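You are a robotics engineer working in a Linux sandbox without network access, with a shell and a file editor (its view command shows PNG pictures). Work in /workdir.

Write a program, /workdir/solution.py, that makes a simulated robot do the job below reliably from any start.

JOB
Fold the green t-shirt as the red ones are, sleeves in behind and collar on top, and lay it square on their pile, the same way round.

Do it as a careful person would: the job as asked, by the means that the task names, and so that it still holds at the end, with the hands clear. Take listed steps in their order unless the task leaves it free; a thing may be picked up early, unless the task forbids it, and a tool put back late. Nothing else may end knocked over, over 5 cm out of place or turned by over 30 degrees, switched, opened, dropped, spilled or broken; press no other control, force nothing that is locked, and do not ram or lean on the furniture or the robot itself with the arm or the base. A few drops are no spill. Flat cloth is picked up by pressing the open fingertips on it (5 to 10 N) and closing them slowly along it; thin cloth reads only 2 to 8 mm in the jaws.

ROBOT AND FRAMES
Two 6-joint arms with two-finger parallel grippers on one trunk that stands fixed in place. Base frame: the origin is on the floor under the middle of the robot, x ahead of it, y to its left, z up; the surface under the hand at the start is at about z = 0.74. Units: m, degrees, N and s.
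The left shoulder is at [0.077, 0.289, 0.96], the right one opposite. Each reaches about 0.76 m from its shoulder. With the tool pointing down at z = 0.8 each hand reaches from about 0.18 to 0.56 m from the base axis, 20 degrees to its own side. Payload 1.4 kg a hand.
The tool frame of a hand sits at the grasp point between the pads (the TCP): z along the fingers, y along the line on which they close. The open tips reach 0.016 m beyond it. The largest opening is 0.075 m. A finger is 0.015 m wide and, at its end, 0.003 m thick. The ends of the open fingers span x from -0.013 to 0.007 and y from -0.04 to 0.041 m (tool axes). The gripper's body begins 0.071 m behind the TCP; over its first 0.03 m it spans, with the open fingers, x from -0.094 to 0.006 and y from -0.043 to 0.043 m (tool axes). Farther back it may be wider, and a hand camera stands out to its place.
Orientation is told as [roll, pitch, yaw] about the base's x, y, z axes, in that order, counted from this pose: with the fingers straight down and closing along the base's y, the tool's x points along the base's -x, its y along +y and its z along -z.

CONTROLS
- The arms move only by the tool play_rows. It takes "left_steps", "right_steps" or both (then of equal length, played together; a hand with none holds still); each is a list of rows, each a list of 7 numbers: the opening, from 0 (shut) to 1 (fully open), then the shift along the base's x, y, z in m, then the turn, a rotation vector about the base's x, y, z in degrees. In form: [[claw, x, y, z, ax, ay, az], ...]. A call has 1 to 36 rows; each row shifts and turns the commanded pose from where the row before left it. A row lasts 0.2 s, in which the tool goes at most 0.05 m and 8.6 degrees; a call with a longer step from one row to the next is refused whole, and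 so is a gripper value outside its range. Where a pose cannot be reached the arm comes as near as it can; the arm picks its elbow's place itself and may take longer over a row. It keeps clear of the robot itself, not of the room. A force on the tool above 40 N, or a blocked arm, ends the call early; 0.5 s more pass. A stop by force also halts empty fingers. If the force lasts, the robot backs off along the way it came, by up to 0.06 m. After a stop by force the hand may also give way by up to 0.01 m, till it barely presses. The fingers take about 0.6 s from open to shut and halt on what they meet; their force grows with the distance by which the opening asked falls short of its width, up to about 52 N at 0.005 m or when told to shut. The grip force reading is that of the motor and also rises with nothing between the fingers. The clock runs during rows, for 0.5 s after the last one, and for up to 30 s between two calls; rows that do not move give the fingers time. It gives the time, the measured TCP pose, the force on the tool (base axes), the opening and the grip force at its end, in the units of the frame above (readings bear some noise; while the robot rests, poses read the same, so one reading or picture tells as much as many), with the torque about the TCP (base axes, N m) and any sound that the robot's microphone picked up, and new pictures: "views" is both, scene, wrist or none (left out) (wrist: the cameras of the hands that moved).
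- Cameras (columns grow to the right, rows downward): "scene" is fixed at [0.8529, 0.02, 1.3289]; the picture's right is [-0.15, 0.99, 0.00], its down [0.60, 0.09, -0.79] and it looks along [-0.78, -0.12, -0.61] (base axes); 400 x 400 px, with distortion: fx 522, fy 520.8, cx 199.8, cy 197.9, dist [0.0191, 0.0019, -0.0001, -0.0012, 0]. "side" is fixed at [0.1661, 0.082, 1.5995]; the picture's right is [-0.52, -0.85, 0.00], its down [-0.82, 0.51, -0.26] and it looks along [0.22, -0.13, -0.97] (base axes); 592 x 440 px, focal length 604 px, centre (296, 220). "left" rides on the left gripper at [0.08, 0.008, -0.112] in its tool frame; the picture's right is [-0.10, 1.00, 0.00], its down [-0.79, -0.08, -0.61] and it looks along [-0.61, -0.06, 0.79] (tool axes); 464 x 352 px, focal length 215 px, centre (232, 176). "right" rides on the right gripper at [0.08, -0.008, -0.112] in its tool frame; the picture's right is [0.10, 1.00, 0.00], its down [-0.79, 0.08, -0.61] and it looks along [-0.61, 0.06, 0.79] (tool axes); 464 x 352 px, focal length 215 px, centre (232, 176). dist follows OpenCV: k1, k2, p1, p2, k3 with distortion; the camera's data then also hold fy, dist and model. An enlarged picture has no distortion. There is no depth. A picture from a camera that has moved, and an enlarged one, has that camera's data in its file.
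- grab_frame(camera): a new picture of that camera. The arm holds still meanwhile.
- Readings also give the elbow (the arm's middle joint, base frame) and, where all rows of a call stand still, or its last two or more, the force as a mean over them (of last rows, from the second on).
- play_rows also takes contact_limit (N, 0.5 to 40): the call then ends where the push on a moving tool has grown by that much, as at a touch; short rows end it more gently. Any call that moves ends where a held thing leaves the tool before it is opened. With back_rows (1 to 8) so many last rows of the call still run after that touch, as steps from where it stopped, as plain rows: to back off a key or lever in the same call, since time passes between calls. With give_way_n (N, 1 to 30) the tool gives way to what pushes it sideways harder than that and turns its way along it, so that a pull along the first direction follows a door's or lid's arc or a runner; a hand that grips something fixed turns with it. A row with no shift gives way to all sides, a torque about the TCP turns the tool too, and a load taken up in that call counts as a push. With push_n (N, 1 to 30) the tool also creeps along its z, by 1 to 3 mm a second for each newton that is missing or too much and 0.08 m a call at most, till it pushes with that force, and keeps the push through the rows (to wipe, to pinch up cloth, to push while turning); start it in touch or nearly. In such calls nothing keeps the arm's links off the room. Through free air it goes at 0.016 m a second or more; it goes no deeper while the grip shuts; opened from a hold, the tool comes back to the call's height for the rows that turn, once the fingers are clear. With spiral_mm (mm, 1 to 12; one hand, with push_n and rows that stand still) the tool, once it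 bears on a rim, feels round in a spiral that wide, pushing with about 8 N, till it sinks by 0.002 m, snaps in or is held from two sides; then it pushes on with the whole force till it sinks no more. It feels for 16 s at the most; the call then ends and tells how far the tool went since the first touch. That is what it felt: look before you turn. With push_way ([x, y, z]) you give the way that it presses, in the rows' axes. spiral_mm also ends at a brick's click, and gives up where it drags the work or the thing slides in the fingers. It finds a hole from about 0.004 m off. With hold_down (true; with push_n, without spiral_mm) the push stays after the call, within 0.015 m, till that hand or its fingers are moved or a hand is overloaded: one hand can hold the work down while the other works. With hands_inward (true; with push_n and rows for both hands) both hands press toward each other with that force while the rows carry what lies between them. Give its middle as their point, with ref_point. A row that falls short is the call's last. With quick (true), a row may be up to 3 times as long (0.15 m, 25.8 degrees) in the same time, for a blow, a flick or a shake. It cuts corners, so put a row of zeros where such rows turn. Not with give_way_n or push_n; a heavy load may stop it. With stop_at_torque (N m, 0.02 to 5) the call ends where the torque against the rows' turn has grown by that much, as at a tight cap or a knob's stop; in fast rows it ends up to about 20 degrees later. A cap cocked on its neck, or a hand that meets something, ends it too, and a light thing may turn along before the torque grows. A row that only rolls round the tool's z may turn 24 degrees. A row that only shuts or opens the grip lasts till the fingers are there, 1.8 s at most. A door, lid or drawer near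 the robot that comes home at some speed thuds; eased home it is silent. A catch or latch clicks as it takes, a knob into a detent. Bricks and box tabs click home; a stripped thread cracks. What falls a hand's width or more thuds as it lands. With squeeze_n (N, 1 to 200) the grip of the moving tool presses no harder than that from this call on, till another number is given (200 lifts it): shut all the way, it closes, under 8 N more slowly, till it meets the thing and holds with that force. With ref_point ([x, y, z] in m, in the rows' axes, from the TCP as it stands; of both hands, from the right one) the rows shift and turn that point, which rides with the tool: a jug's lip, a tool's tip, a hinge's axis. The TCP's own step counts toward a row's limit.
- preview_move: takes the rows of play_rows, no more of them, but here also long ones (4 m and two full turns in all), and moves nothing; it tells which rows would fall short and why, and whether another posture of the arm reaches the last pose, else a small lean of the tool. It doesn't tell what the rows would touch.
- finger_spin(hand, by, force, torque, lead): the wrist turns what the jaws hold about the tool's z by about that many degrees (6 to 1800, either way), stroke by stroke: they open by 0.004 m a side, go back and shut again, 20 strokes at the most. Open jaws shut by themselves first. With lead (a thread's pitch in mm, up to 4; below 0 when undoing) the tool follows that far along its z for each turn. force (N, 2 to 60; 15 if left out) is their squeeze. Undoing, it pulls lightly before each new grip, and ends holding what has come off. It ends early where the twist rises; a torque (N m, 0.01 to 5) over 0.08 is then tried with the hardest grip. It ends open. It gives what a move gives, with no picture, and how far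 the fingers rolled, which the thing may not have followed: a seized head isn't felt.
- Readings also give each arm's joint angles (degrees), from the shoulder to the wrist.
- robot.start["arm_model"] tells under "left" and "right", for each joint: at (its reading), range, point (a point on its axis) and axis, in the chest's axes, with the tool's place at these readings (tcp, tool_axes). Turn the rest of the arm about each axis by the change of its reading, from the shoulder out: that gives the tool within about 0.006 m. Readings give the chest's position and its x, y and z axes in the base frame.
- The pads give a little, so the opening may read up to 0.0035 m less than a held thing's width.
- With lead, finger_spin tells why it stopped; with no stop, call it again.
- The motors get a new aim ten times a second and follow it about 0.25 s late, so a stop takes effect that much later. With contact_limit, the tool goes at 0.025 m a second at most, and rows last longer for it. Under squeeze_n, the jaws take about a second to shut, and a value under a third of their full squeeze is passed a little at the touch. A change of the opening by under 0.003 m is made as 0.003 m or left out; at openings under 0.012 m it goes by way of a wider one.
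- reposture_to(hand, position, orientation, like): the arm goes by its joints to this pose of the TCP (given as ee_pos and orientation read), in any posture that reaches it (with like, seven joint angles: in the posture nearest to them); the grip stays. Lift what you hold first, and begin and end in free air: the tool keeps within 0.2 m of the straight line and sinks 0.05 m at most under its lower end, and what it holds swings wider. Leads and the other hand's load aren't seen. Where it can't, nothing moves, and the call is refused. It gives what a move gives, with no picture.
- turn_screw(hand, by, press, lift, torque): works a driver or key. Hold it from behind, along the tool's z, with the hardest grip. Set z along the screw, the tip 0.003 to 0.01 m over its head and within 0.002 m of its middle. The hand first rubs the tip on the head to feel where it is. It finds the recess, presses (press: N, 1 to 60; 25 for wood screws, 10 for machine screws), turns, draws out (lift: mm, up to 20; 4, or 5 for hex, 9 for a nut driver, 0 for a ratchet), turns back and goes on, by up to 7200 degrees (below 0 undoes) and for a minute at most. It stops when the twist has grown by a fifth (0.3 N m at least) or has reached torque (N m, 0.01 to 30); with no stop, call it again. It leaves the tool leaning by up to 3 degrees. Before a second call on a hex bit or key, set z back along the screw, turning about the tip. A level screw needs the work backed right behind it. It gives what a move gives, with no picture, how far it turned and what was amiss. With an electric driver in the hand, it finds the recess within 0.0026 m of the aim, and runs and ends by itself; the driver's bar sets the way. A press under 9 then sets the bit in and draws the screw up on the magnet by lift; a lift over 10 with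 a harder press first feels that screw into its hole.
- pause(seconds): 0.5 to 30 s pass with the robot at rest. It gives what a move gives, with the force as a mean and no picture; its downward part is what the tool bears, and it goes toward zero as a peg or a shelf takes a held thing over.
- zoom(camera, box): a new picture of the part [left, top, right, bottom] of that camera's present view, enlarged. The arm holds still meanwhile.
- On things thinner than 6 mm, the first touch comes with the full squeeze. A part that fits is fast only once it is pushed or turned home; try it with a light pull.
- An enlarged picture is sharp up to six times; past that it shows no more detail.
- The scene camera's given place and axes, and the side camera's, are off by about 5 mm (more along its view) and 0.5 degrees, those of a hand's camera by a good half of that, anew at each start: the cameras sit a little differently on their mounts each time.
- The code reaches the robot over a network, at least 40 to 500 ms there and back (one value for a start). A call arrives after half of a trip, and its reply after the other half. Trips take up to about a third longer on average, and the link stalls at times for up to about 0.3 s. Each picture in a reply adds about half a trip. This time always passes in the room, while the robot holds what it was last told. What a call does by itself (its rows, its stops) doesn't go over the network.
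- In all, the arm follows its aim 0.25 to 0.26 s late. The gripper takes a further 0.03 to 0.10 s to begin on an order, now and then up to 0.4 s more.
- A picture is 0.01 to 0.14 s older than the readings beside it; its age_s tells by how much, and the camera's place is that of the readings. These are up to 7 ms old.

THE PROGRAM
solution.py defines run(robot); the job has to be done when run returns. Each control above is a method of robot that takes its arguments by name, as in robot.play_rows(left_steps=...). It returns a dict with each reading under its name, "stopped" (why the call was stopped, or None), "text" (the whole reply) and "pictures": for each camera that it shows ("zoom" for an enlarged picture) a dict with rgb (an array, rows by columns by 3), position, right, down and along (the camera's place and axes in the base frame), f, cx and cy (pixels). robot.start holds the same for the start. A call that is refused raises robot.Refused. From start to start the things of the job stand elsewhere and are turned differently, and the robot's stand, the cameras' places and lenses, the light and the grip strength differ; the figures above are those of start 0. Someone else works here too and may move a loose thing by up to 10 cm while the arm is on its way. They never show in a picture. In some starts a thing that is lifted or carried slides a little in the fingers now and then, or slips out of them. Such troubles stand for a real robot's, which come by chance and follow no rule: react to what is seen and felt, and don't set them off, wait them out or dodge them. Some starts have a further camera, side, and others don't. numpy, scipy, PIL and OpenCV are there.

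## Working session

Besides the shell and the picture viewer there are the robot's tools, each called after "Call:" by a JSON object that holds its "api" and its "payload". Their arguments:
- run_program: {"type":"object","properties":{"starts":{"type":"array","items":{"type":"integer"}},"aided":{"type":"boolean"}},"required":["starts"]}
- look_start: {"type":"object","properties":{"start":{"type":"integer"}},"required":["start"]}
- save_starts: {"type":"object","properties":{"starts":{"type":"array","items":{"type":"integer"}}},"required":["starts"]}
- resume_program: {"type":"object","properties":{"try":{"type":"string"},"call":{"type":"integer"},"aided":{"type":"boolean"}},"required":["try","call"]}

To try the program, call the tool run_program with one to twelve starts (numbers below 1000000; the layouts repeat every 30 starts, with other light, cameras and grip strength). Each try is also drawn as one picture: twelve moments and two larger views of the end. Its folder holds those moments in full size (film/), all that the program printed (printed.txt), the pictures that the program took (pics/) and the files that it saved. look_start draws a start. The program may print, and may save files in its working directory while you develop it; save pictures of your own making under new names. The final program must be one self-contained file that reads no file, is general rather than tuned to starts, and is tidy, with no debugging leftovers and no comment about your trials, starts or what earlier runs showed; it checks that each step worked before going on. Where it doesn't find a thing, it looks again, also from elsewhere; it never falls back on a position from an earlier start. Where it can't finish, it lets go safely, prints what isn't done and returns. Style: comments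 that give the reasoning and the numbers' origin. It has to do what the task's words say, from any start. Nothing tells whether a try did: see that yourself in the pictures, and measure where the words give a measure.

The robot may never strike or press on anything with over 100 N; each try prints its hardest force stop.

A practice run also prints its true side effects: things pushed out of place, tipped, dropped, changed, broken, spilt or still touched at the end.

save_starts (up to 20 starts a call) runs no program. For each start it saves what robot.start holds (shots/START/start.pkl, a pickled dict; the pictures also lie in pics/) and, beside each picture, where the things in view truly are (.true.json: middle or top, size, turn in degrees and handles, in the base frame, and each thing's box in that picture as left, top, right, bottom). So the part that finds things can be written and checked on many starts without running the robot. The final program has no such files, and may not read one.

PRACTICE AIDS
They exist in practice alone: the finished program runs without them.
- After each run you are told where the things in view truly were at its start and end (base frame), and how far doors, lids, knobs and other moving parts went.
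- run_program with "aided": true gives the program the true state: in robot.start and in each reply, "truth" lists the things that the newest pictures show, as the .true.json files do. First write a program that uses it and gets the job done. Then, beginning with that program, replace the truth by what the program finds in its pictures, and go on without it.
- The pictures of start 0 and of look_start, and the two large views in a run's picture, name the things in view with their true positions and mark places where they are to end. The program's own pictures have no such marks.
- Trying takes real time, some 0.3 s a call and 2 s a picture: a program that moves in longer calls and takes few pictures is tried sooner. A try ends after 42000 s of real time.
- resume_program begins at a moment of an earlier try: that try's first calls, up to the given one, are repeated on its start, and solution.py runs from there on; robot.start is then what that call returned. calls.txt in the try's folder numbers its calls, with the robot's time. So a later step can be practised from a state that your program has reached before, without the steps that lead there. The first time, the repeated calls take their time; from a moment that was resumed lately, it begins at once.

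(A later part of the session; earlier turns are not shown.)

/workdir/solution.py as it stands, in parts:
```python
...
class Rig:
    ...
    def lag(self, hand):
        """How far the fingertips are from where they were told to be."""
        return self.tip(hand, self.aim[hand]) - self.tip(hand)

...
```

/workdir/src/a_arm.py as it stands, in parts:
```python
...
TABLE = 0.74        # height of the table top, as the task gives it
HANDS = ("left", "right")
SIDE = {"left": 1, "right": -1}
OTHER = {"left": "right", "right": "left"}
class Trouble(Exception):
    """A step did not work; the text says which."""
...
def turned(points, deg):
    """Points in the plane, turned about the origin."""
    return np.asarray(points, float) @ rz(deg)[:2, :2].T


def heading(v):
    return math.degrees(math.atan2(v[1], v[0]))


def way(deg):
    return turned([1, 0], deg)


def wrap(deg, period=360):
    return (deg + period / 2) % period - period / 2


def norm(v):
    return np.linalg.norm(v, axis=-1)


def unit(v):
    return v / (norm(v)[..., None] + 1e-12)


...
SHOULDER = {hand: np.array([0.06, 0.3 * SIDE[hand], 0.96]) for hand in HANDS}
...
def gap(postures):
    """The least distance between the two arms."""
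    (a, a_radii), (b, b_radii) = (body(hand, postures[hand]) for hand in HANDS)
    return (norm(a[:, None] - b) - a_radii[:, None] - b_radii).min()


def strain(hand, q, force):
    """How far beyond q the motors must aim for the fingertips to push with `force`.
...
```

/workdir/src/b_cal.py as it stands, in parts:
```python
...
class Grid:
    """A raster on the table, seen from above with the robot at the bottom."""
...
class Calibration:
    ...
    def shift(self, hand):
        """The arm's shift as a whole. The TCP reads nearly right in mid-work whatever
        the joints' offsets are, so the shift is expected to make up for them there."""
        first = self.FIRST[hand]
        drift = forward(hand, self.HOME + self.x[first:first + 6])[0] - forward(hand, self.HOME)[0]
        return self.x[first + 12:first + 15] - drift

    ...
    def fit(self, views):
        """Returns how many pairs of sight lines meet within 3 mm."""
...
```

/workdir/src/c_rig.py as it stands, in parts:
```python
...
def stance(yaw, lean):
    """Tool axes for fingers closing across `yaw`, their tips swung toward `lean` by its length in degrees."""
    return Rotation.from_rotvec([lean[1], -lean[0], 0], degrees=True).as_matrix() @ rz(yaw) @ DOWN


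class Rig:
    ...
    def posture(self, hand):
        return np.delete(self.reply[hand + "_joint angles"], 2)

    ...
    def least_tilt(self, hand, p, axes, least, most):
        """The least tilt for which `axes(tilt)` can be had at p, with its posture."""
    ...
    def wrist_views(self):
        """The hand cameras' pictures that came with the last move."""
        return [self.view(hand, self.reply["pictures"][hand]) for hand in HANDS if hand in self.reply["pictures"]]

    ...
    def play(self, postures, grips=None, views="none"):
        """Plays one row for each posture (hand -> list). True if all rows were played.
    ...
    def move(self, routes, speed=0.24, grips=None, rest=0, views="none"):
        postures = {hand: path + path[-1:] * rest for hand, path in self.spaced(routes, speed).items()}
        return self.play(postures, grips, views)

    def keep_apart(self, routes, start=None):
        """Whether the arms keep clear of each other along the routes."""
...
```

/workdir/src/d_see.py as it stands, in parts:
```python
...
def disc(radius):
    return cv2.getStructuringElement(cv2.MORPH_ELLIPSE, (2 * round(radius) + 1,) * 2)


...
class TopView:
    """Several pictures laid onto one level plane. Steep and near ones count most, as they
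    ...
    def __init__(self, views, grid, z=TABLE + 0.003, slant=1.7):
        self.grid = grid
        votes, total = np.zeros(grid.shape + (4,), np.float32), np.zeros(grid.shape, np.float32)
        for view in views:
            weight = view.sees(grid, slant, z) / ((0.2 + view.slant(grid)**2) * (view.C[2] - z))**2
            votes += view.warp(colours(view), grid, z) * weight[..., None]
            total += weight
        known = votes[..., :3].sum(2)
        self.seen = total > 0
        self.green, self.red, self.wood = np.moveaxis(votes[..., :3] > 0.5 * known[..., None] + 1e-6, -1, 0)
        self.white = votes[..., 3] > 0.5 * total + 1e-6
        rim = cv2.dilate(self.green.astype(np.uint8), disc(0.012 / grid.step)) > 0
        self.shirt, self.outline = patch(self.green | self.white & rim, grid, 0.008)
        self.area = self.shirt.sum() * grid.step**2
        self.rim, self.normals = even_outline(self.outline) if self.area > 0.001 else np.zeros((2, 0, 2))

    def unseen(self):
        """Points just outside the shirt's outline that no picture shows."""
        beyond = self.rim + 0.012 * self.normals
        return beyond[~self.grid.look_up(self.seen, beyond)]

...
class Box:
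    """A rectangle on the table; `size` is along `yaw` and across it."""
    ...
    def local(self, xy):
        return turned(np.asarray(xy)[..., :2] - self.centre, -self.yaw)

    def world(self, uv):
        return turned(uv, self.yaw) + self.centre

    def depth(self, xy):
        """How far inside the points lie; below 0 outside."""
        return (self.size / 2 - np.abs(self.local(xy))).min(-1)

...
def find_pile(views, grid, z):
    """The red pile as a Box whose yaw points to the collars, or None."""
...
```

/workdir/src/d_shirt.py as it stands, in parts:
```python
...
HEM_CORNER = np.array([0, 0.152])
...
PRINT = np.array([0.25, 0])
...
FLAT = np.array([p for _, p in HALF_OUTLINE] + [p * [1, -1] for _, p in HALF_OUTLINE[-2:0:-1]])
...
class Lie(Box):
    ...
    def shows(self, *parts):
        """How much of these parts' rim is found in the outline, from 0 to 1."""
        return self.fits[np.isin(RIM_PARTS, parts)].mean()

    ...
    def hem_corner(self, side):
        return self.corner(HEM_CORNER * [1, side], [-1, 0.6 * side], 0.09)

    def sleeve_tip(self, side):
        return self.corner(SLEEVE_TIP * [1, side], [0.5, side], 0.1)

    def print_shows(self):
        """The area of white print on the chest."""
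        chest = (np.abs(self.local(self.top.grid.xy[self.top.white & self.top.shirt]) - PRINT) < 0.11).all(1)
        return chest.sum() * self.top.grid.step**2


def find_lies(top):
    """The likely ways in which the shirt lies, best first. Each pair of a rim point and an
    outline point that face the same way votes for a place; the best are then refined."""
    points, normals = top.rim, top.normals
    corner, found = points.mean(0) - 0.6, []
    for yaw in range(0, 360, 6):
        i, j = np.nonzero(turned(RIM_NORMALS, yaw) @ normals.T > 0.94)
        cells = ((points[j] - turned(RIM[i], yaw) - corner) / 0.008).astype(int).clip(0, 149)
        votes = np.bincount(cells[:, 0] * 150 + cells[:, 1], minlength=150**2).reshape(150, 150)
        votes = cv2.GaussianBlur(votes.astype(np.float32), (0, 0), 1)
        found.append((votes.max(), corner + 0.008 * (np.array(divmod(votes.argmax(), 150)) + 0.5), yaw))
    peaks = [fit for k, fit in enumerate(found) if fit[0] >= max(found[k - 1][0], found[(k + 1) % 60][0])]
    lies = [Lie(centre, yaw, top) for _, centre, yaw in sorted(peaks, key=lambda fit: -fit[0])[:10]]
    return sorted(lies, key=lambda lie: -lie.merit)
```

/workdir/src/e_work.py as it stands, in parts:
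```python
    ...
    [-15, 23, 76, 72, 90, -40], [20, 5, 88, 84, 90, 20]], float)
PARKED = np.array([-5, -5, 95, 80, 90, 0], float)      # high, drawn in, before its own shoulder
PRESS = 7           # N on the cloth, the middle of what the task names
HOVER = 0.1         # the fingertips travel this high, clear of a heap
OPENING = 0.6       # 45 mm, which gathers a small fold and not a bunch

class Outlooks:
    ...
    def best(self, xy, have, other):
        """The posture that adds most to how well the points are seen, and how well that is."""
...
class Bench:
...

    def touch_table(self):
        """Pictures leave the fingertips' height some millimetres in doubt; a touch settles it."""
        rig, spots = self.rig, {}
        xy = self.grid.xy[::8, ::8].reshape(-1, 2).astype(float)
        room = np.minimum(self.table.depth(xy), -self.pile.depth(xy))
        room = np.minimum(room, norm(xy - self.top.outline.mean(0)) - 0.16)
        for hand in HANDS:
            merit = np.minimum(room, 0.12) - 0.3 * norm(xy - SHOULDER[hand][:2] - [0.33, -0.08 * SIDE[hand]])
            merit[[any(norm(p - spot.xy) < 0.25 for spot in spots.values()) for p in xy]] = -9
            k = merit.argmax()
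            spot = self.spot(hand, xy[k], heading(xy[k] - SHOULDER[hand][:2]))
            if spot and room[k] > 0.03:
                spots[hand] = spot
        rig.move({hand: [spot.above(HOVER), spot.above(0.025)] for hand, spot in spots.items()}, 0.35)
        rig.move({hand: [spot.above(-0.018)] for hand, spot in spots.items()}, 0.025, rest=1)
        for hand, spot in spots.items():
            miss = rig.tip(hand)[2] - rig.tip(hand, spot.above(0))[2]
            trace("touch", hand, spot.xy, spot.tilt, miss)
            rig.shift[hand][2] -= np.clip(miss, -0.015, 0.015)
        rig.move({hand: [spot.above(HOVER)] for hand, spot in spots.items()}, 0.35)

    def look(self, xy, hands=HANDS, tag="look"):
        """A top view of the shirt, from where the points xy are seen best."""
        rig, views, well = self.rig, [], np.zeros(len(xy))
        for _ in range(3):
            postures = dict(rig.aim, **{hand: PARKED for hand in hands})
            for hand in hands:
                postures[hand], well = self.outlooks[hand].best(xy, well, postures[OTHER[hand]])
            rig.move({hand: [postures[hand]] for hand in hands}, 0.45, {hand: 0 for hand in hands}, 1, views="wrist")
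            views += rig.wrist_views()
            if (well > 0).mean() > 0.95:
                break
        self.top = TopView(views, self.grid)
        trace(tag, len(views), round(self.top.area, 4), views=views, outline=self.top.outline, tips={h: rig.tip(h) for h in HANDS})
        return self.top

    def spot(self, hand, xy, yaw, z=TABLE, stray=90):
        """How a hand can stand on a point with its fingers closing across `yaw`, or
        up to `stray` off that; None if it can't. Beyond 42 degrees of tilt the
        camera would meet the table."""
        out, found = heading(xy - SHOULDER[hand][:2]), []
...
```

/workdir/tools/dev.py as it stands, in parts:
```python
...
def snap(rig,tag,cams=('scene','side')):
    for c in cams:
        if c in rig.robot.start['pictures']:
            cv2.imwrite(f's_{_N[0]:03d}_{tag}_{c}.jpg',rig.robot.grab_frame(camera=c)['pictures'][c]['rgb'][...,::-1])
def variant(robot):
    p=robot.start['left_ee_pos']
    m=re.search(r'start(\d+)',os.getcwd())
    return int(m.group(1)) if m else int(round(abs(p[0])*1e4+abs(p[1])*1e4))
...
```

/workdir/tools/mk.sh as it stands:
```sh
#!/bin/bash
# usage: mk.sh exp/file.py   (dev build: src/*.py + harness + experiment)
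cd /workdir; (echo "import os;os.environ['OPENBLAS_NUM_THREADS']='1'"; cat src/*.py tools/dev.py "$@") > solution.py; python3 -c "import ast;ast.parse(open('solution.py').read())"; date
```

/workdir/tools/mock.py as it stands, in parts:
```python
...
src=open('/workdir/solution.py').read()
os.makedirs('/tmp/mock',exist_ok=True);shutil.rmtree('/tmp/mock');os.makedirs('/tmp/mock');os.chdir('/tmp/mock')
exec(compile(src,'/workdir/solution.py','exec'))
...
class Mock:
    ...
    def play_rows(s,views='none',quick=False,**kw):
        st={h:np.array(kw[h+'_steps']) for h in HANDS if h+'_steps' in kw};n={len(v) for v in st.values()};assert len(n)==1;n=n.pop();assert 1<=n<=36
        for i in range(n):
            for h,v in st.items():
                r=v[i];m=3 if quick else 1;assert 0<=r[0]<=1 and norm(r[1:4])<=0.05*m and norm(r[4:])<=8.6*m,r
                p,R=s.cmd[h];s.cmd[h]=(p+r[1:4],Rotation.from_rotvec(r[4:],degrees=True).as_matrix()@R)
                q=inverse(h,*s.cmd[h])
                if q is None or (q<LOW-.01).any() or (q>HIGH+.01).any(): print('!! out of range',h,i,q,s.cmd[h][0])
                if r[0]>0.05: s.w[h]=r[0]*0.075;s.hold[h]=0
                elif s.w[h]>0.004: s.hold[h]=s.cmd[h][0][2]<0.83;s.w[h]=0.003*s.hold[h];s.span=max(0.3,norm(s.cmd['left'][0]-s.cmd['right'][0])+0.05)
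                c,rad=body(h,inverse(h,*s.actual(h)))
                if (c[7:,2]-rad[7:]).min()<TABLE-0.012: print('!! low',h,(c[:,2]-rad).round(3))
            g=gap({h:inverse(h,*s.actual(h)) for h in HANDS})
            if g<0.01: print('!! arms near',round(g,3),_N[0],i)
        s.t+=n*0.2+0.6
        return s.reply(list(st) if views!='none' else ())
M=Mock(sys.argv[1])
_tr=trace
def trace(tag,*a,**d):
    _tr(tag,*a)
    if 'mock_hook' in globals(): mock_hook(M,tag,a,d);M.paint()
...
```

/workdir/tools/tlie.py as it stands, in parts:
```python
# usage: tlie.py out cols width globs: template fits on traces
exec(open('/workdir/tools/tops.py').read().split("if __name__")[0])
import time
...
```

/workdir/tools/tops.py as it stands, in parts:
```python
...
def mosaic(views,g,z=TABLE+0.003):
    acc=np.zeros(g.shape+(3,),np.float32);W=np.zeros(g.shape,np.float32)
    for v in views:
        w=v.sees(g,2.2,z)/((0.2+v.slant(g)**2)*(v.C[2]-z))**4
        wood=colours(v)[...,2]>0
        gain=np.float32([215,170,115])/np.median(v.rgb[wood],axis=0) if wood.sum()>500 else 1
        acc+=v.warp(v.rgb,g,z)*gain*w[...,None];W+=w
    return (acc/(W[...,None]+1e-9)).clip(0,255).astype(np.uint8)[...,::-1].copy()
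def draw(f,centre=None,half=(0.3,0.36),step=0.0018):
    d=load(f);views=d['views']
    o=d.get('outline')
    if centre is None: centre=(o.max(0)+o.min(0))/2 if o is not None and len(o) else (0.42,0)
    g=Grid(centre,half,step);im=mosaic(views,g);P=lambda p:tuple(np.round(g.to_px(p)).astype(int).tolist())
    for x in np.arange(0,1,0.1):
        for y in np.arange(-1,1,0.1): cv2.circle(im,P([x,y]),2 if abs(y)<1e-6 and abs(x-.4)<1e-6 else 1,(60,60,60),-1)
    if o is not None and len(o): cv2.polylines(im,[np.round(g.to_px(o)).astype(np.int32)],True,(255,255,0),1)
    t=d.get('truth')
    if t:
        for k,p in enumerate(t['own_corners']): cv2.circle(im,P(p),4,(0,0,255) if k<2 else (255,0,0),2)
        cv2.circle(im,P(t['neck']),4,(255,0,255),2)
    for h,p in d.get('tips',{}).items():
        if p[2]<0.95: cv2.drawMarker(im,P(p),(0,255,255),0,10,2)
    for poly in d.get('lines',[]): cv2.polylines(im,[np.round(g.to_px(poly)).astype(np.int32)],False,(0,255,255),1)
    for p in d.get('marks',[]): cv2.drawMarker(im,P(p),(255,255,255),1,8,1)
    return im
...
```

```bash
cd /workdir && python3 - <<'E'
s=open('src/d_shirt.py').read()
a=s.index('    def print_shows');b=s.index('def find_lies(')
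s=s[:a]+'''    def print_shows(self):
        """The area of print on the chest."""
        return (np.abs(self.local(self.top.grid.xy[self.top.printed]) - PRINT) < 0.11).all(1).sum() * self.top.grid.step**2


'''+s[b:]
open('src/d_shirt.py','w').write(s)
s=open('src/d_see.py').read()
s=s.replace("        self.area = self.shirt.sum() * grid.step**2\n","        self.area = self.shirt.sum() * grid.step**2\n        self.printed = (cv2.erode(self.shirt.astype(np.uint8), disc(0.012 / grid.step)) > 0) & (self.white | self.wood)\n")
open('src/d_see.py','w').write(s)
s=open('src/e_work.py').read()
s=s.replace("PARKED = np.array([-5, -5, 95, 80, 90, 0], float)      # high, drawn in, before its own shoulder\n","").replace("OPENING = 0.6       # 45 mm, which gathers a small fold and not a bunch","OPENING = 0.4       # 30 mm, which gathers a small fold and not a bunch")
a=s.index('    def touch_table(')
s=s[:a]+'''    def touch_table(self):
        """Pictures leave the fingertips' height some millimetres in doubt; a touch settles it."""
        rig, spots = self.rig, {}
        xy = self.grid.xy[::8, ::8].reshape(-1, 2).astype(float)
        room = np.minimum(self.table.depth(xy), -self.pile.depth(xy))
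        room = np.minimum(room, norm(xy - self.top.outline.mean(0)) - 0.17)
        for hand in HANDS:
            merit = np.minimum(room, 0.12) - 0.3 * norm(xy - SHOULDER[hand][:2] - [0.33, -0.08 * SIDE[hand]])
            merit[[any(norm(p - spot.xy) < 0.28 for spot in spots.values()) for p in xy]] = -9
            k = merit.argmax()
            found = self.spots(hand, Grip(xy[k], heading(xy[k] - SHOULDER[hand][:2]), 30))
            if found and room[k] > 0.03 and rig.keep_apart({h: [s.above(0)] for h, s in {**spots, hand: found[0]}.items()}):
                spots[hand] = found[0]
        rig.move({hand: [spot.above(HOVER), spot.above(0.025)] for hand, spot in spots.items()}, 0.35)
        rig.move({hand: [spot.above(-0.018)] for hand, spot in spots.items()}, 0.025, rest=1)
        for hand, spot in spots.items():
            miss = rig.tip(hand)[2] - rig.tip(hand, spot.above(0))[2]
            trace("touch", hand, spot.xy, spot.tilt, miss)
            rig.shift[hand][2] -= np.clip(miss, -0.015, 0.015)
        rig.move({hand: [spot.above(HOVER)] for hand, spot in spots.items()}, 0.35)

    def views_of(self, xy, hands):
        """Pictures from where the points xy are seen best."""
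        rig, views, well = self.rig, [], np.zeros(len(xy))
        for _ in range(3):
            postures = dict(rig.aim, **{hand: PARKED for hand in hands})
            for hand in sorted(hands, key=lambda hand: norm(xy.mean(0) - SHOULDER[hand][:2])):
                postures[hand], well = self.outlooks[hand].best(xy, well, postures[OTHER[hand]])
            rig.travel({hand: postures[hand] for hand in hands}, {hand: 0 for hand in hands}, 1, "wrist")
            views += rig.wrist_views()
            if (well > 0).mean() > 0.95:
                break
        return views

    def look(self, xy, hands=HANDS, z=TABLE + 0.003, tag="look"):
        """A top view of the shirt, which is expected about the points xy."""
        views = self.views_of(xy, hands)
        top = TopView(views, self.grid, z)
        if len(hands) == 2 and len(top.unseen()) > 4:
            views += self.views_of(np.vstack([top.unseen()[::3], top.rim[::12]]), hands)
            top = TopView(views, self.grid, z)
        trace(tag, len(views), round(top.area, 4), views=views, outline=top.outline, z=z, tips={h: self.rig.tip(h) for h in HANDS})
        self.top = top
        return top

    def spots(self, hand, grip):
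        """The ways in which a hand can stand for a grip, best first. The tilt is across the
        closing line, so that both tips lie on the cloth; beyond 40 degrees the camera would too."""
        out, found = heading(grip.xy - SHOULDER[hand][:2]), []
        for turn, half in itertools.product(np.linspace(-grip.stray, grip.stray, 2 * math.ceil(grip.stray / 15) + 1), (-180, 0, 180)):
            yaw = out + wrap(grip.yaw + turn - out, 180) + half
            if abs(yaw - out) > WRIST_TURN + 5:
                continue
            tilt, _ = self.rig.least_tilt(hand, at(grip.xy, grip.z + 0.02), lambda tilt: stance(yaw, tilt * way(yaw)), 0, 40)
            if tilt is not None:
                spot = Spot(self.rig, hand, grip, yaw, tilt + 2 * (tilt > 0), abs(turn) + tilt)
                found += [spot] * all(spot.above(height) is not None for height in (-0.02, 0, 0.02, HOVER))
        return sorted(found, key=lambda spot: spot.cost)

    def route(self, spot, stations):
        """Postures for stations, each a point, a turn since the pinch and a lean."""
        return [self.rig.reach(spot.hand, point, spot.yaw + turn, lean) for point, turn, lean in stations]

    def plan(self, grips, stations):
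        """Spots for the grips from which the hands can go through their stations, or None."""
        options = []
        for hand, grip in grips.items():
            options.append([])
            for spot in self.spots(hand, grip)[:8]:
                route = self.route(spot, stations[hand])
                if any(q is None for q in route):
                    break
                point, turn, _ = stations[hand][-1]
                twist = max(0, abs(spot.yaw + turn - heading(point - SHOULDER[hand])) - WRIST_TURN)
                options[-1].append((spot.cost + grip.strict * twist, spot, [spot.above(HOVER), spot.above(0), *route]))
        for choice in sorted(itertools.product(*options), key=lambda choice: sum(cost for cost, _, _ in choice))[:30]:
            routes = {spot.hand: route for _, spot, route in choice}
            over = {hand: route[0] for hand, route in routes.items()}
            if gap(dict(self.rig.aim, **over)) > CLEAR and self.rig.keep_apart(routes, over):
                return {spot.hand: spot for _, spot, _ in choice}
        return None

    def hover(self, spots):
        """Goes over the spots. In free air the arms end within 6 mm of their aim; far more
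        than that means the aim has been lost track of, and a way down would then be a blow."""
        rig = self.rig
        for _ in range(3):
            done = rig.travel({hand: spot.above(HOVER) for hand, spot in spots.items()},
                              {hand: spot.grip.opening for hand, spot in spots.items()}, views="wrist")
            lost = [hand for hand in spots if norm(rig.lag(hand)) > 0.016]
            if done and not lost:
                trace("hover", views=rig.wrist_views(), marks=[s.xy for s in spots.values()], outline=self.top.outline)
                return
            rig.aim.update({hand: rig.posture(hand) for hand in lost})
        raise Trouble("the hands don't get over the cloth")

    def pinch(self, spots):
        """Presses the open fingertips on the cloth and closes them slowly along it."""
        rig, rows = self.rig, {}
        self.hover(spots)
        for hand, spot in spots.items():
            # The last steps are short, since a touch at more than 3 cm/s is a knock.
            rows[hand] = [spot.above(height) for height in (0.06, 0.03, 0.015, 0.007, 0.002, -0.002)]
            push = strain(hand, rows[hand][-1], [0, 0, -PRESS])
            rows[hand] += [rows[hand][-1] + share * push for share in [0.2, 0.5, *np.linspace(0.75, 1.1, 7)]]
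        closing = np.r_[[1] * 9, 0.75, 0.5, 0.25, 0, 0, 0]
        rig.play(rows, {hand: closing * spot.grip.opening for hand, spot in spots.items()})
        trace("pinched", {h: (rig.tip(h), s.xy, round(s.yaw), float(s.tilt), float(rig.width(h))) for h, s in spots.items()})
        return self.holding(spots)

    def holding(self, hands):
        return all(0.0012 < self.rig.width(hand) < 0.02 for hand in hands)

    def carry(self, spots, stations, speed):
        return self.rig.move({hand: self.route(spot, stations[hand]) for hand, spot in spots.items()}, speed)

    def let_go(self, spots, stations, away):
        """Opens at the last station, then draws the fingers off by `away` and up."""
        rows = {}
        for hand, spot in spots.items():
            point, turn, lean = stations[hand][-1]
            steps = ((0, 0.001), (0, 0.002), (0.15, 0.004), (0.6, 0.012), (1, 0.035), (1, 0.07), (1, 0.11))
            rows[hand] = [self.rig.aim[hand]]
            for q in self.route(spot, [(point + at(share * away, rise), turn, lean) for share, rise in steps]):
                rows[hand].append(rows[hand][-1] if q is None else q)
        self.rig.play({hand: route[1:] for hand, route in rows.items()}, {hand: spot.grip.opening for hand, spot in spots.items()})


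class Grip:
    """A place to pinch, with the fingers closing across `yaw` or up to `stray` off that.
    `strict` says how bad it is if the wrist can't turn all the way with the cloth."""

    def __init__(self, xy, yaw, stray=90, z=TABLE, opening=OPENING, strict=0.5):
        self.xy, self.yaw, self.stray, self.z, self.opening, self.strict = xy, yaw, stray, z, opening, strict


class Spot:
    """A grip with the hand's stance over it."""

    def __init__(self, rig, hand, grip, yaw, tilt, cost):
        self.rig, self.hand, self.grip, self.xy, self.yaw, self.tilt, self.cost = rig, hand, grip, grip.xy, yaw, tilt, cost

    def above(self, height):
        """The posture with the tips' lower corner (10 mm off their middle) so high above the point."""
        p = at(self.xy, self.grip.z + height + 0.01 * math.sin(math.radians(self.tilt)))
        most = self.tilt if height <= 0.02 else self.tilt + 12
        return self.rig.least_tilt(self.hand, p, lambda tilt: stance(self.yaw, tilt * way(self.yaw)), self.tilt, most)[1]
'''
open('src/e_work.py','w').write(s)
E
cat > src/f_job.py <<'E'


# ---------------------------------------------------------------- the job

UPRIGHT = (0, 0)
INSET = 0.015       # a corner is pinched this far inside its tip
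FOLD_LINE = 0.088   # the side folds lie this far from the middle
OPT = {}


def area(box, step=0.06):
    """Points all over a Box."""
    u, v = (np.linspace(-side / 2, side / 2, int(side / step) + 2) for side in box.size)
    return box.world(np.dstack(np.meshgrid(u, v)).reshape(-1, 2))


class Job(Bench):
    def __init__(self, robot):
        super().__init__(robot)
        corners = self.table.corners()
        self.middle = float(np.clip(0, self.pile.centre[1] + 0.42, corners[:, 1].max() - 0.28))
        self.front = corners[:, 0].min()
        self.field = Box((0.46, self.middle), 0, (0.5, 0.52))

    def corner_grip(self, tip):
        inward, _ = self.top.inward(tip)
        return Grip(tip + INSET * inward, heading(inward))

    def lay_way(self, points, span, end, drop, lead):
        """Stations up to the top and down again, for cloth that hangs `drop` from two hands `span` apart.
        They end at x = `end`, the right hand `lead` ahead of the left along the cloth."""
        start, across = (points["left"] + points["right"]) / 2, points["left"] - points["right"]
        turn = wrap(90 - heading(across))
        far, high = min(0.72, end + drop + 0.06), drop + 0.035
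        width = math.sqrt(max(span**2 - lead**2, 0.01))
        up, down = {}, {}
        for hand, side in SIDE.items():
            def station(centre, z, share, width, slope):
                ahead = -side * lead / 2 * share * np.array([-math.cos(math.radians(slope)), 0, math.sin(math.radians(slope))])
                point = at(centre + side * width / 2 * way(90 - turn * (1 - share)), TABLE + z) + ahead
                return point, turn * share, UPRIGHT
            peak = np.array([far, self.middle])
            up[hand] = [(at(points[hand], TABLE + 0.06), 0, UPRIGHT),
                        station(start + 0.25 * (peak - start), 0.17, 0.4, min(norm(across), width), 90),
                        station(start + 0.65 * (peak - start), 0.1 + 0.55 * high, 0.85, width - 0.03, 90),
                        station(peak, high, 1, width + 0.015, 90)]
            down[hand] = [station([far + (end - far) * gone, self.middle], 0.009 + (high - 0.009) * left, 1, width + more, slope)
                          for gone, left, more, slope in ((0.05, 0.88, 0.012, 90), (0.25, 0.66, 0.012, 75), (0.5, 0.42, 0.012, 55),
                                                          (0.75, 0.2, 0.008, 35), (0.9, 0.06, 0.003, 15), (1, 0, -0.002, 0))]
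        return up, down

    def lay(self, spots, points, span, end, drop, lead=0):
        """Lifts the held cloth, draws it taut and lays it toward the robot, so that the table drags it flat."""
        rig = self.rig
        up, down = self.lay_way(points, span, end, drop, lead)
        self.carry(spots, up, 0.3)
        for _ in range(5):
            told, got = (norm(rig.tip("left", q["left"]) - rig.tip("right", q["right"]))
                         for q in (rig.aim, {hand: rig.posture(hand) for hand in HANDS}))
            trace("stretch", round(told, 3), round(got, 3), [float(rig.width(h)) for h in HANDS])
            if told - got > 0.02 or not self.holding(HANDS):
                break
            span += 0.03
            wider = {hand: way[-1:] for hand, way in self.lay_way(points, span, end, drop, lead)[0].items()}
            if any(self.route(spots[hand], wider[hand])[0] is None for hand in HANDS):
                break
            self.carry(spots, wider, 0.15)
        taut = self.lay_way(points, got, end, drop, lead)[1]
        if all(q is not None for hand in HANDS for q in self.route(spots[hand], taut[hand])):
            down = taut
        self.carry(spots, down, 0.24)
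        self.let_go(spots, down, np.array([-0.012, 0]))

    def plan_lay(self, grips, span, end, drop, lead=0):
        up, down = self.lay_way({hand: grip.xy for hand, grip in grips.items()}, span, end, drop, lead)
        return self.plan(grips, {hand: up[hand] + down[hand] for hand in HANDS})

    def pinch_and_lay(self, grips, span, end, drop, lead=0):
        spots = self.plan_lay(grips, span, end, drop, lead)
        if not spots:
            trace("no plan", {h: g.xy for h, g in grips.items()})
            return False
        if self.pinch(spots):
            self.lay(spots, {hand: spot.xy for hand, spot in spots.items()}, span, end, drop, lead)
        else:
            self.let_go(spots, {hand: [(at(spot.xy, TABLE + 0.003), 0, UPRIGHT)] for hand, spot in spots.items()}, np.zeros(2))
        return True

    def spread(self, attempt):
        """Hangs the shirt from its farthest tip, trails it out on the table, takes what hung lowest and lays it down by both."""
        rig, top = self.rig, self.top
        reach = norm(top.rim - top.grid.xy[top.shirt].mean(0))
        tips = [k for k in np.argsort(-reach) if reach[k] >= np.roll(reach, 8 - k)[:17].max()]
        high, end = np.array([0.52, self.middle + 0.11]), np.array([0.3, self.middle - 0.27])
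        along = unit(end - high)
        for k, hand in itertools.product(np.roll(tips, -attempt), HANDS[::-1]):
            grip = self.corner_grip(top.rim[k])
            flip = np.array([1, 1]) if hand == "right" else np.array([1, -1])
            H, E = ((p - [0, self.middle]) * flip + [0, self.middle] for p in (high, end))
            up = [(at(grip.xy, TABLE + 0.08), 0, UPRIGHT), (at((grip.xy + H) / 2, TABLE + 0.3), 0, UPRIGHT), (at(H, TABLE + 0.53), 0, UPRIGHT)]
            down = [(at(H + (E - H) * gone, TABLE + z), 0, UPRIGHT) for gone, z in ((0.1, 0.42), (0.25, 0.3), (0.5, 0.21), (0.75, 0.15), (1, 0.1))]
            rig.travel({OTHER[hand]: PARKED})
            spots = self.plan({hand: grip}, {hand: up + down})
            if spots:
                break
        else:
            raise Trouble("the shirt lies out of reach")
        other, along = OTHER[hand], unit(E - H)
        if self.pinch(spots):
            self.carry(spots, {hand: up}, 0.35)
            self.carry(spots, {hand: down}, 0.3)
            top = self.look(area(Box(E - 0.31 * along, heading(along), (0.38, 0.26))), [other], tag="trail")
            low = top.rim[(norm(top.rim - E) * ((top.rim - E) @ along < 0)).argmax()]
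            grip, span = self.corner_grip(low), norm(low - E)
            points = {hand: E, other: grip.xy}
            way_up, way_down = self.lay_way(points, span, 0.27, 0.33, 0)
            second = self.plan({other: grip}, {other: way_up[other][:1]})
            if self.holding([hand]) and second and self.pinch(second):
                self.lay({**spots, **second}, points, span, 0.27, 0.33)
                return
            if second:
                self.let_go(second, {other: way_up[other][:1]}, np.zeros(2))
        self.let_go(spots, {hand: [(rig.tip(hand), 0, UPRIGHT)]}, np.zeros(2))

    def lay_by_side(self, lie):
        """Lays the shirt across, with its collar to the right, by the sleeve and the hem corner of one side."""
        found = []
        for side, sign in ((1, "+"), (-1, "-")):
            hem, tip = lie.hem_corner(side), lie.sleeve_tip(side)
            if hem is not None and tip is not None and lie.shows("side" + sign) > 0.3 and 0.24 < norm(hem - tip) < 0.42:
                # Laid toward the robot with the collar to the right, the near side is v < 0... seen from above.
                flips = side > 0
                face_up = (lie.print_shows() > 0.001) != flips
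                sharp = max(self.top.inward(hem)[1], self.top.inward(tip)[1])
                found.append((sharp - face_up, side, hem, tip))
        for _, side, hem, tip in sorted(found, key=lambda option: option[0]):
            trace("side", side, hem, tip)
            if self.pinch_and_lay({"left": self.corner_grip(hem), "right": self.corner_grip(tip)}, 0.3, 0.265, 0.42, OPT["lead"]):
                return True
        return False

    def lay_by_hem(self, lie):
        corners = [lie.hem_corner(side) for side in (1, -1)]
        if any(p is None for p in corners) or lie.shows("hem+", "hem-") + lie.shows("side+", "side-") < 0.7:
            return False
        return any(self.pinch_and_lay(dict(zip(HANDS, map(self.corner_grip, pair))), 0.25, 0.25, 0.42)
                   for pair in sorted((corners, corners[::-1]), key=lambda pair: -pair[0][1]))

    def turn_over(self, lie):
        """Turns the face-up shirt over by one of its fold lines, so that the side beyond falls on its back."""
        places = {"left": np.array([0.022, FOLD_LINE]), "right": np.array([0.382, FOLD_LINE])}
        fits = {hand: lie.near(place) for hand, place in places.items()}
        points = {hand: fits[hand].world(place) for hand, place in places.items()}
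        span = norm(points["left"] - points["right"])
        trace("turn_over?", round(lie.print_shows(), 4), [round(f.share, 2) for f in fits.values()], round(span, 3), points)
        if lie.print_shows() < 0.001 or min(fit.share for fit in fits.values()) < 0.65 or span < 0.315:
            return False
        line = heading(points["left"] - points["right"])
        grips = {hand: Grip(points[hand], line, 90, opening=OPT["line"]) for hand in HANDS}
        return self.pinch_and_lay(grips, 0.335, max(0.262, self.front + 0.025), 0.33)

    def fold(self, grips, ends, rise, z, lean):
        """Carries the pinched edge over an arc to `ends` and lets it go there."""
        stations, travel = {}, unit(sum(ends[hand] - grip.xy for hand, grip in grips.items()))
        for hand, grip in grips.items():
            chord = ends[hand] - grip.xy
            stations[hand] = [(at(grip.xy + chord * (1 - math.cos(a)) / 2, TABLE + z * min(1, a) + rise * norm(chord) / 2 * math.sin(a)),
                               0, -travel * lean * max(0, a / math.pi * 1.5 - 0.5))
                              for a in np.radians([30, 60, 90, 120, 150, 180])]
        spots = self.plan(grips, stations)
        if not spots:
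            trace("no plan", {h: g.xy for h, g in grips.items()})
            return False
        self.pinch(spots)
        self.carry(spots, stations, 0.14)
        trace("folded", {h: (self.rig.tip(h), ends[h], float(self.rig.width(h))) for h in spots})
        snap(self.rig, "fold", ["scene"])
        self.let_go(spots, stations, 0.03 * travel)
        return True

    def fold_far_side(self, lie):
        """Folds the far side and its sleeve onto the back, square to the near fold."""
        rim = lie.local(self.top.rim)
        near = rim[(turned(self.top.normals, -lie.yaw)[:, 1] < -0.9) & (rim[:, 0] > 0.04) & (rim[:, 0] < 0.37) & (rim[:, 1] < 0)]
        slope, offset = np.polyfit(*near.T, 1)
        edge = Box(lie.world([0, offset]), lie.yaw + math.degrees(math.atan(slope)), (0, 0))
        trace("near fold", round(offset, 3), round(offset + 0.4 * slope, 3), "rough", round(np.std(near[:, 1] - offset - slope * near[:, 0]), 4))
        hem = lie.near(HEM_CORNER).world(HEM_CORNER + [0.018, -OPT["inset"]])
        sleeve = self.corner_grip(lie.sleeve_tip(1))
        grips = {"left": Grip(hem, lie.yaw + OPT["rib"], 90), "right": Grip(sleeve.xy, sleeve.yaw)}
        ends = {}
        for hand, grip in grips.items():
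            u, v = edge.local(grip.xy)
            ends[hand] = edge.world([u + 0.004 * -SIDE[hand], 2 * 0.18 - v + 0.012])
        return self.fold(grips, ends, 0.8, 0.012, OPT["lean"])

    def outline_box(self, yaw):
        """The rectangle that the folded shirt fills, turned about `yaw`."""
        top = self.top
        off = wrap(np.degrees(np.arctan2(top.normals[:, 1], top.normals[:, 0])) - yaw, 90)
        turn = np.median(off)
        for _ in range(3):
            turn = off[np.abs(off - turn) < 12].mean()
        box = Box(top.rim.mean(0), yaw + turn, (0, 0))
        rim, out = box.local(top.rim), turned(top.normals, -box.yaw)
        low, high = (np.array([np.median(rim[sign * out[:, k] > 0.8, k]) for k in (0, 1)]) for sign in (-1, 1))
        return Box(box.world((low + high) / 2), box.yaw, high - low)

    def fold_in_half(self, strip):
        """Folds the collar's end over to the hem."""
        end = OPT["end"]
        half = strip.size[0] / 2
        grip = Grip(strip.world([end * (half - 0.018), 0]), strip.yaw + 90, 15, TABLE + 0.002, 0.5)
        goal = strip.world([-end * (half - 0.018 + (0.0 if end > 0 else -0.035)), 0])
        for hand in HANDS[::-1]:
            self.rig.travel({OTHER[hand]: PARKED})
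            if self.fold({hand: grip}, {hand: goal}, OPT["rise"], 0.022, 35):
                return True
        return False

    def look_at_pile(self):
        views = self.views_of(area(Box(self.pile.centre, self.pile.yaw, self.pile.size + 0.06)), ["right"])
        pile = find_pile(views, Grid(self.pile.centre, 0.25, 0.002), TABLE + 0.032)
        trace("pile", vars(pile), views=views, outline=pile.corners(), z=TABLE + 0.032)
        self.pile = pile

    def onto_pile(self, bundle, collar_up):
        """Takes the folded shirt by the middle of its fold and lays it on the pile, collar first."""
        pile, length = self.pile, bundle.size[0]
        inset = OPT["carry"]
        grip = Grip(bundle.world([inset - length / 2, 0]), bundle.yaw + 90, 0, TABLE + 0.005, 0.6, strict=5)
        turn = wrap(pile.yaw - bundle.yaw + 180 * (not collar_up))
        level, radius = TABLE + 0.042 + 0.014, length - inset
        hinge, end = bundle.world([length / 2, 0]), pile.world([inset - length / 2 - 0.004, 0])
        ahead = way(pile.yaw)
        up = [(at(hinge - way(bundle.yaw) * radius * math.cos(a), TABLE + 0.01 + radius * math.sin(a)), 0, UPRIGHT) for a in np.radians([20, 45, 70])]
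        up += [(at(hinge, TABLE + radius + 0.1), 0, UPRIGHT), (at((hinge + end + radius * ahead) / 2, level + radius + 0.06), turn / 2, UPRIGHT),
               (at(end + (radius + 0.02) * ahead, level + radius + 0.04), turn, UPRIGHT)]
        down = [(at(end + ahead * (radius + 0.012) * (1 - math.cos(a)), level + (radius - 0.008) * math.sin(a)), turn, UPRIGHT)
                for a in np.radians([88, 75, 60, 45, 30, 15, 0])]
        self.rig.travel({"left": PARKED})
        spots = self.plan({"right": grip}, {"right": up + down})
        if not spots:
            return False
        self.pinch(spots)
        self.carry(spots, {"right": up[:4]}, 0.18)
        snap(self.rig, "carry")
        self.carry(spots, {"right": up[4:]}, 0.18)
        self.carry(spots, {"right": down}, 0.14)
        trace("carried", self.rig.tip("right"), end, float(self.rig.width("right")))
        self.let_go(spots, {"right": down}, -0.02 * ahead)
        return True
E
cat > exp/e8.py <<'E'
@guarded
def run(robot):
    V=variant(robot)
    OPT.update(lead=(0.05,0.02)[V%2],line=(0.4,0.55)[V//2%2],inset=(0.010,0.018)[V//4%2],rib=(0,90)[V//8%2],lean=(45,20)[V//16%2],end=(1,1,-1)[V%3],rise=(0.75,0.45,0.6)[V%3],carry=(0.012,0.025)[V//3%2])
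    J=Job(robot);trace('variant',OPT)
    J.look(area(Box(J.top.outline.mean(0),0,(0.3,0.3))),tag='heap')
    tries=0
    for n in range(6):
        lie=find_lies(J.top)[0];trace('lie',round(lie.merit,2),round(lie.yaw),round(J.top.area,3))
        if lie.merit>0.35 and J.top.area>0.05:
            if J.turn_over(lie): break
            done=J.lay_by_side(lie) or J.lay_by_hem(lie)
        else: done=False
        if not done: J.spread(tries);tries+=1
        J.look(area(J.field),tag='laid')
    else: return
    J.look(area(Box(J.field.centre-[0.04,0],0,(0.42,0.5))),tag='over')
    lie=find_lies(J.top)[0];trace('lie',round(lie.merit,2),round(lie.yaw),round(J.top.area,3))
    if not J.fold_far_side(lie): return
    J.look(area(Box(J.field.centre-[0.08,0],0,(0.3,0.5))),z=TABLE+0.007,tag='strip')
    strip=J.outline_box(lie.yaw);trace('box',vars(strip))
    if not J.fold_in_half(strip): return
    J.look(area(Box(strip.world([-0.1*OPT['end'],0]),0,(0.32,0.32))),z=TABLE+0.012,tag='half')
    bundle=J.outline_box(strip.yaw+(180 if OPT['end']>0 else 0));trace('box',vars(bundle))
    J.look_at_pile()
    J.onto_pile(bundle,OPT['end']>0)
    J.look(area(Box(J.pile.centre,J.pile.yaw,(0.3,0.26))),['right'],z=TABLE+0.055,tag='end')
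def mock_hook(M,tag,a,d):
    y=-0.1 if M.pile.centre[1]<-0.65 else 0
    M.n=getattr(M,'n',0)
    if tag=='pinched':
        M.n+=1;M.print_=None
        if M.n==1: M.shape=np.array([[.5,0.08],[.46,.12],[.3,-.2],[.44,-.05]])+[0,y]
        if M.n==2:
            b=Box((0.2,y+0.12),-35,(0,0));M.shape=np.vstack([b.world(FLAT[1:7]),[[0.27,y-0.25]]])
        if M.n==3: b=Box((0.46,y+0.2),-90,(0,0));M.shape=b.world(FLAT);M.print_=Box(b.world(PRINT),0,(.05,.05)).corners()
        if M.n==4: b=Box((max(0.35,M.table.corners()[:,0].min()+.11),y+0.2),-90,(0,0));M.b=b;M.shape=b.world(np.c_[FLAT[:,0],FLAT[:,1].clip(-0.088)])
        if M.n==5: M.shape=M.b.world(np.c_[FLAT[:,0],FLAT[:,1].clip(-0.088,0.09)])
        if M.n==6: M.shape=Box(M.b.world([0.21-0.11*OPT['end'],0]),0,(0.18,0.22)).corners()
        if M.n==7: M.shape=M.pile.corners()
E
python3 - <<'E'
s=open('/workdir/tools/tops.py').read()
s=s.replace("im=mosaic(views,g);","im=mosaic(views,g,d.get('z',TABLE+0.003));")
open('/workdir/tools/tops.py','w').write(s)
m=open('/workdir/tools/mock.py').read()
m=m.replace("os.makedirs('/tmp/mock',exist_ok=True);shutil.rmtree('/tmp/mock');os.makedirs('/tmp/mock');os.chdir('/tmp/mock')","os.makedirs('/tmp/mock',exist_ok=True);shutil.rmtree('/tmp/mock');os.makedirs('/tmp/mock');os.chdir('/tmp/mock')")
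m=m.replace("M=Mock(sys.argv[1])","M=Mock(sys.argv[1])\nvariant=lambda r:int(os.environ.get('V',0))")
m=m.replace("if (c[7:,2]-rad[7:]).min()<TABLE-0.012","if (c[9:,2]-rad[9:]).min()<TABLE-0.005").replace("s.hold[h]=s.cmd[h][0][2]<0.83","s.hold[h]=s.cmd[h][0][2]<0.84")
open('/workdir/tools/mock.py','w').write(m)
E
tools/mk.sh exp/e8.py; python3 tools/mock.py 0 2>&1 | tail; grep -v 'play_rows\|stretch\|hover' /tmp/mock/log.txt | cut -c1-250
```

```text
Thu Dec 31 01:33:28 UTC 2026
time 184.99999999999991 calls 92 cpu 5.726373696
   # room 1000 {'left': array([0., 0., 0.]), 'right': array([0., 0., 0.])} {'centre': array([ 0.596, -0.08 ]), 'yaw': 0, 'size': array([0.8 , 1.12])} {'centre': array([ 0.406, -0.426]), 'yaw': 0.0, 'size': array([0.216, 0.184])}
   # touch left [0.39  0.318] 0 -1.1102230246251565e-16
   # touch right [ 0.366 -0.234] 0 0.0
   # variant {'lead': 0.05, 'line': 0.4, 'inset': 0.01, 'rib': 0, 'lean': 45, 'end': 1, 'rise': 0.75, 'carry': 0.012}
   # heap 2 0.0328
   # lie 0.27 155 0.033
   # pinched {'right': (array([ 0.459, -0.086,  0.741]), array([ 0.474, -0.073]), -68, 0.0, 0.003)}
   # trail 1 0.0145
   # pinched {'left': (array([0.452, 0.102, 0.74 ]), array([0.464, 0.1  ]), -84, 0.0, 0.003)}
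   # laid 2 0.1027
   # lie 0.59 -35 0.103
   # turn_over? 0.0 [np.float64(0.46), np.float64(0.83)] 0.339 {'left': array([0.283, 0.166]), 'right': array([ 0.561, -0.027])}
   # side 1 [0.292 0.238] [0.608 0.115]
   # no plan {'left': array([0.298, 0.224]), 'right': array([0.595, 0.107])}
   # pinched {'left': (array([0.292, 0.222, 0.74 ]), array([0.298, 0.224]), -66, 0.0, 0.003)}
   # trail 1 0.1334
   # pinched {'right': (array([ 0.629, -0.141,  0.745]), array([ 0.673, -0.13 ]), -9, 38.0, 0.003)}
   # laid 2 0.107
   # lie 0.93 -90 0.107
   # turn_over? 0.0 [np.float64(0.94), np.float64(0.94)] 0.359 {'left': array([0.437, 0.178]), 'right': array([ 0.437, -0.181])}
   # side 1 [0.496 0.197] [ 0.583 -0.135]
   # pinched {'left': (array([0.474, 0.193, 0.741]), array([0.486, 0.186]), 48, 0.0, 0.003), 'right': (array([ 0.548, -0.137,  0.742]), array([ 0.569, -0.13 ]), -20, 13.0, 0.003)}
   # laid 2 0.0741
   # lie 0.48 -91 0.074
   # turn_over? 0.0 [np.float64(0.88), np.float64(0.43)] 0.368 {'left': array([0.374, 0.178]), 'right': array([ 0.352, -0.189])}
   # side 1 [0.433 0.2  ] [ 0.437 -0.191]
   # pinched {'left': (array([0.414, 0.196, 0.74 ]), array([0.424, 0.189]), 51, 0.0, 0.003), 'right': (array([ 0.416, -0.19 ,  0.74 ]), array([ 0.424, -0.185]), -25, 0.0, 0.003)}
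   # laid 2 0.0395
   # lie 0.39 90 0.04
   # pinched {'left': (array([0.272, 0.197, 0.74 ]), array([0.274, 0.198]), -47, 0.0, 0.003)}
   # trail 1 0.0203
   # pinched {'right': (array([ 0.443, -0.49 ,  0.742]), array([ 0.462, -0.499]), -54, 13.0, 0.003)}
   # laid 3 0.0435
   # lie 0.4 -90 0.043
   # pinched {'right': (array([ 0.303, -0.498,  0.74 ]), array([ 0.31 , -0.509]), 44, 0.0, 0.003)}
   # trail 1 0.0017
   # laid 3 0.0435
```

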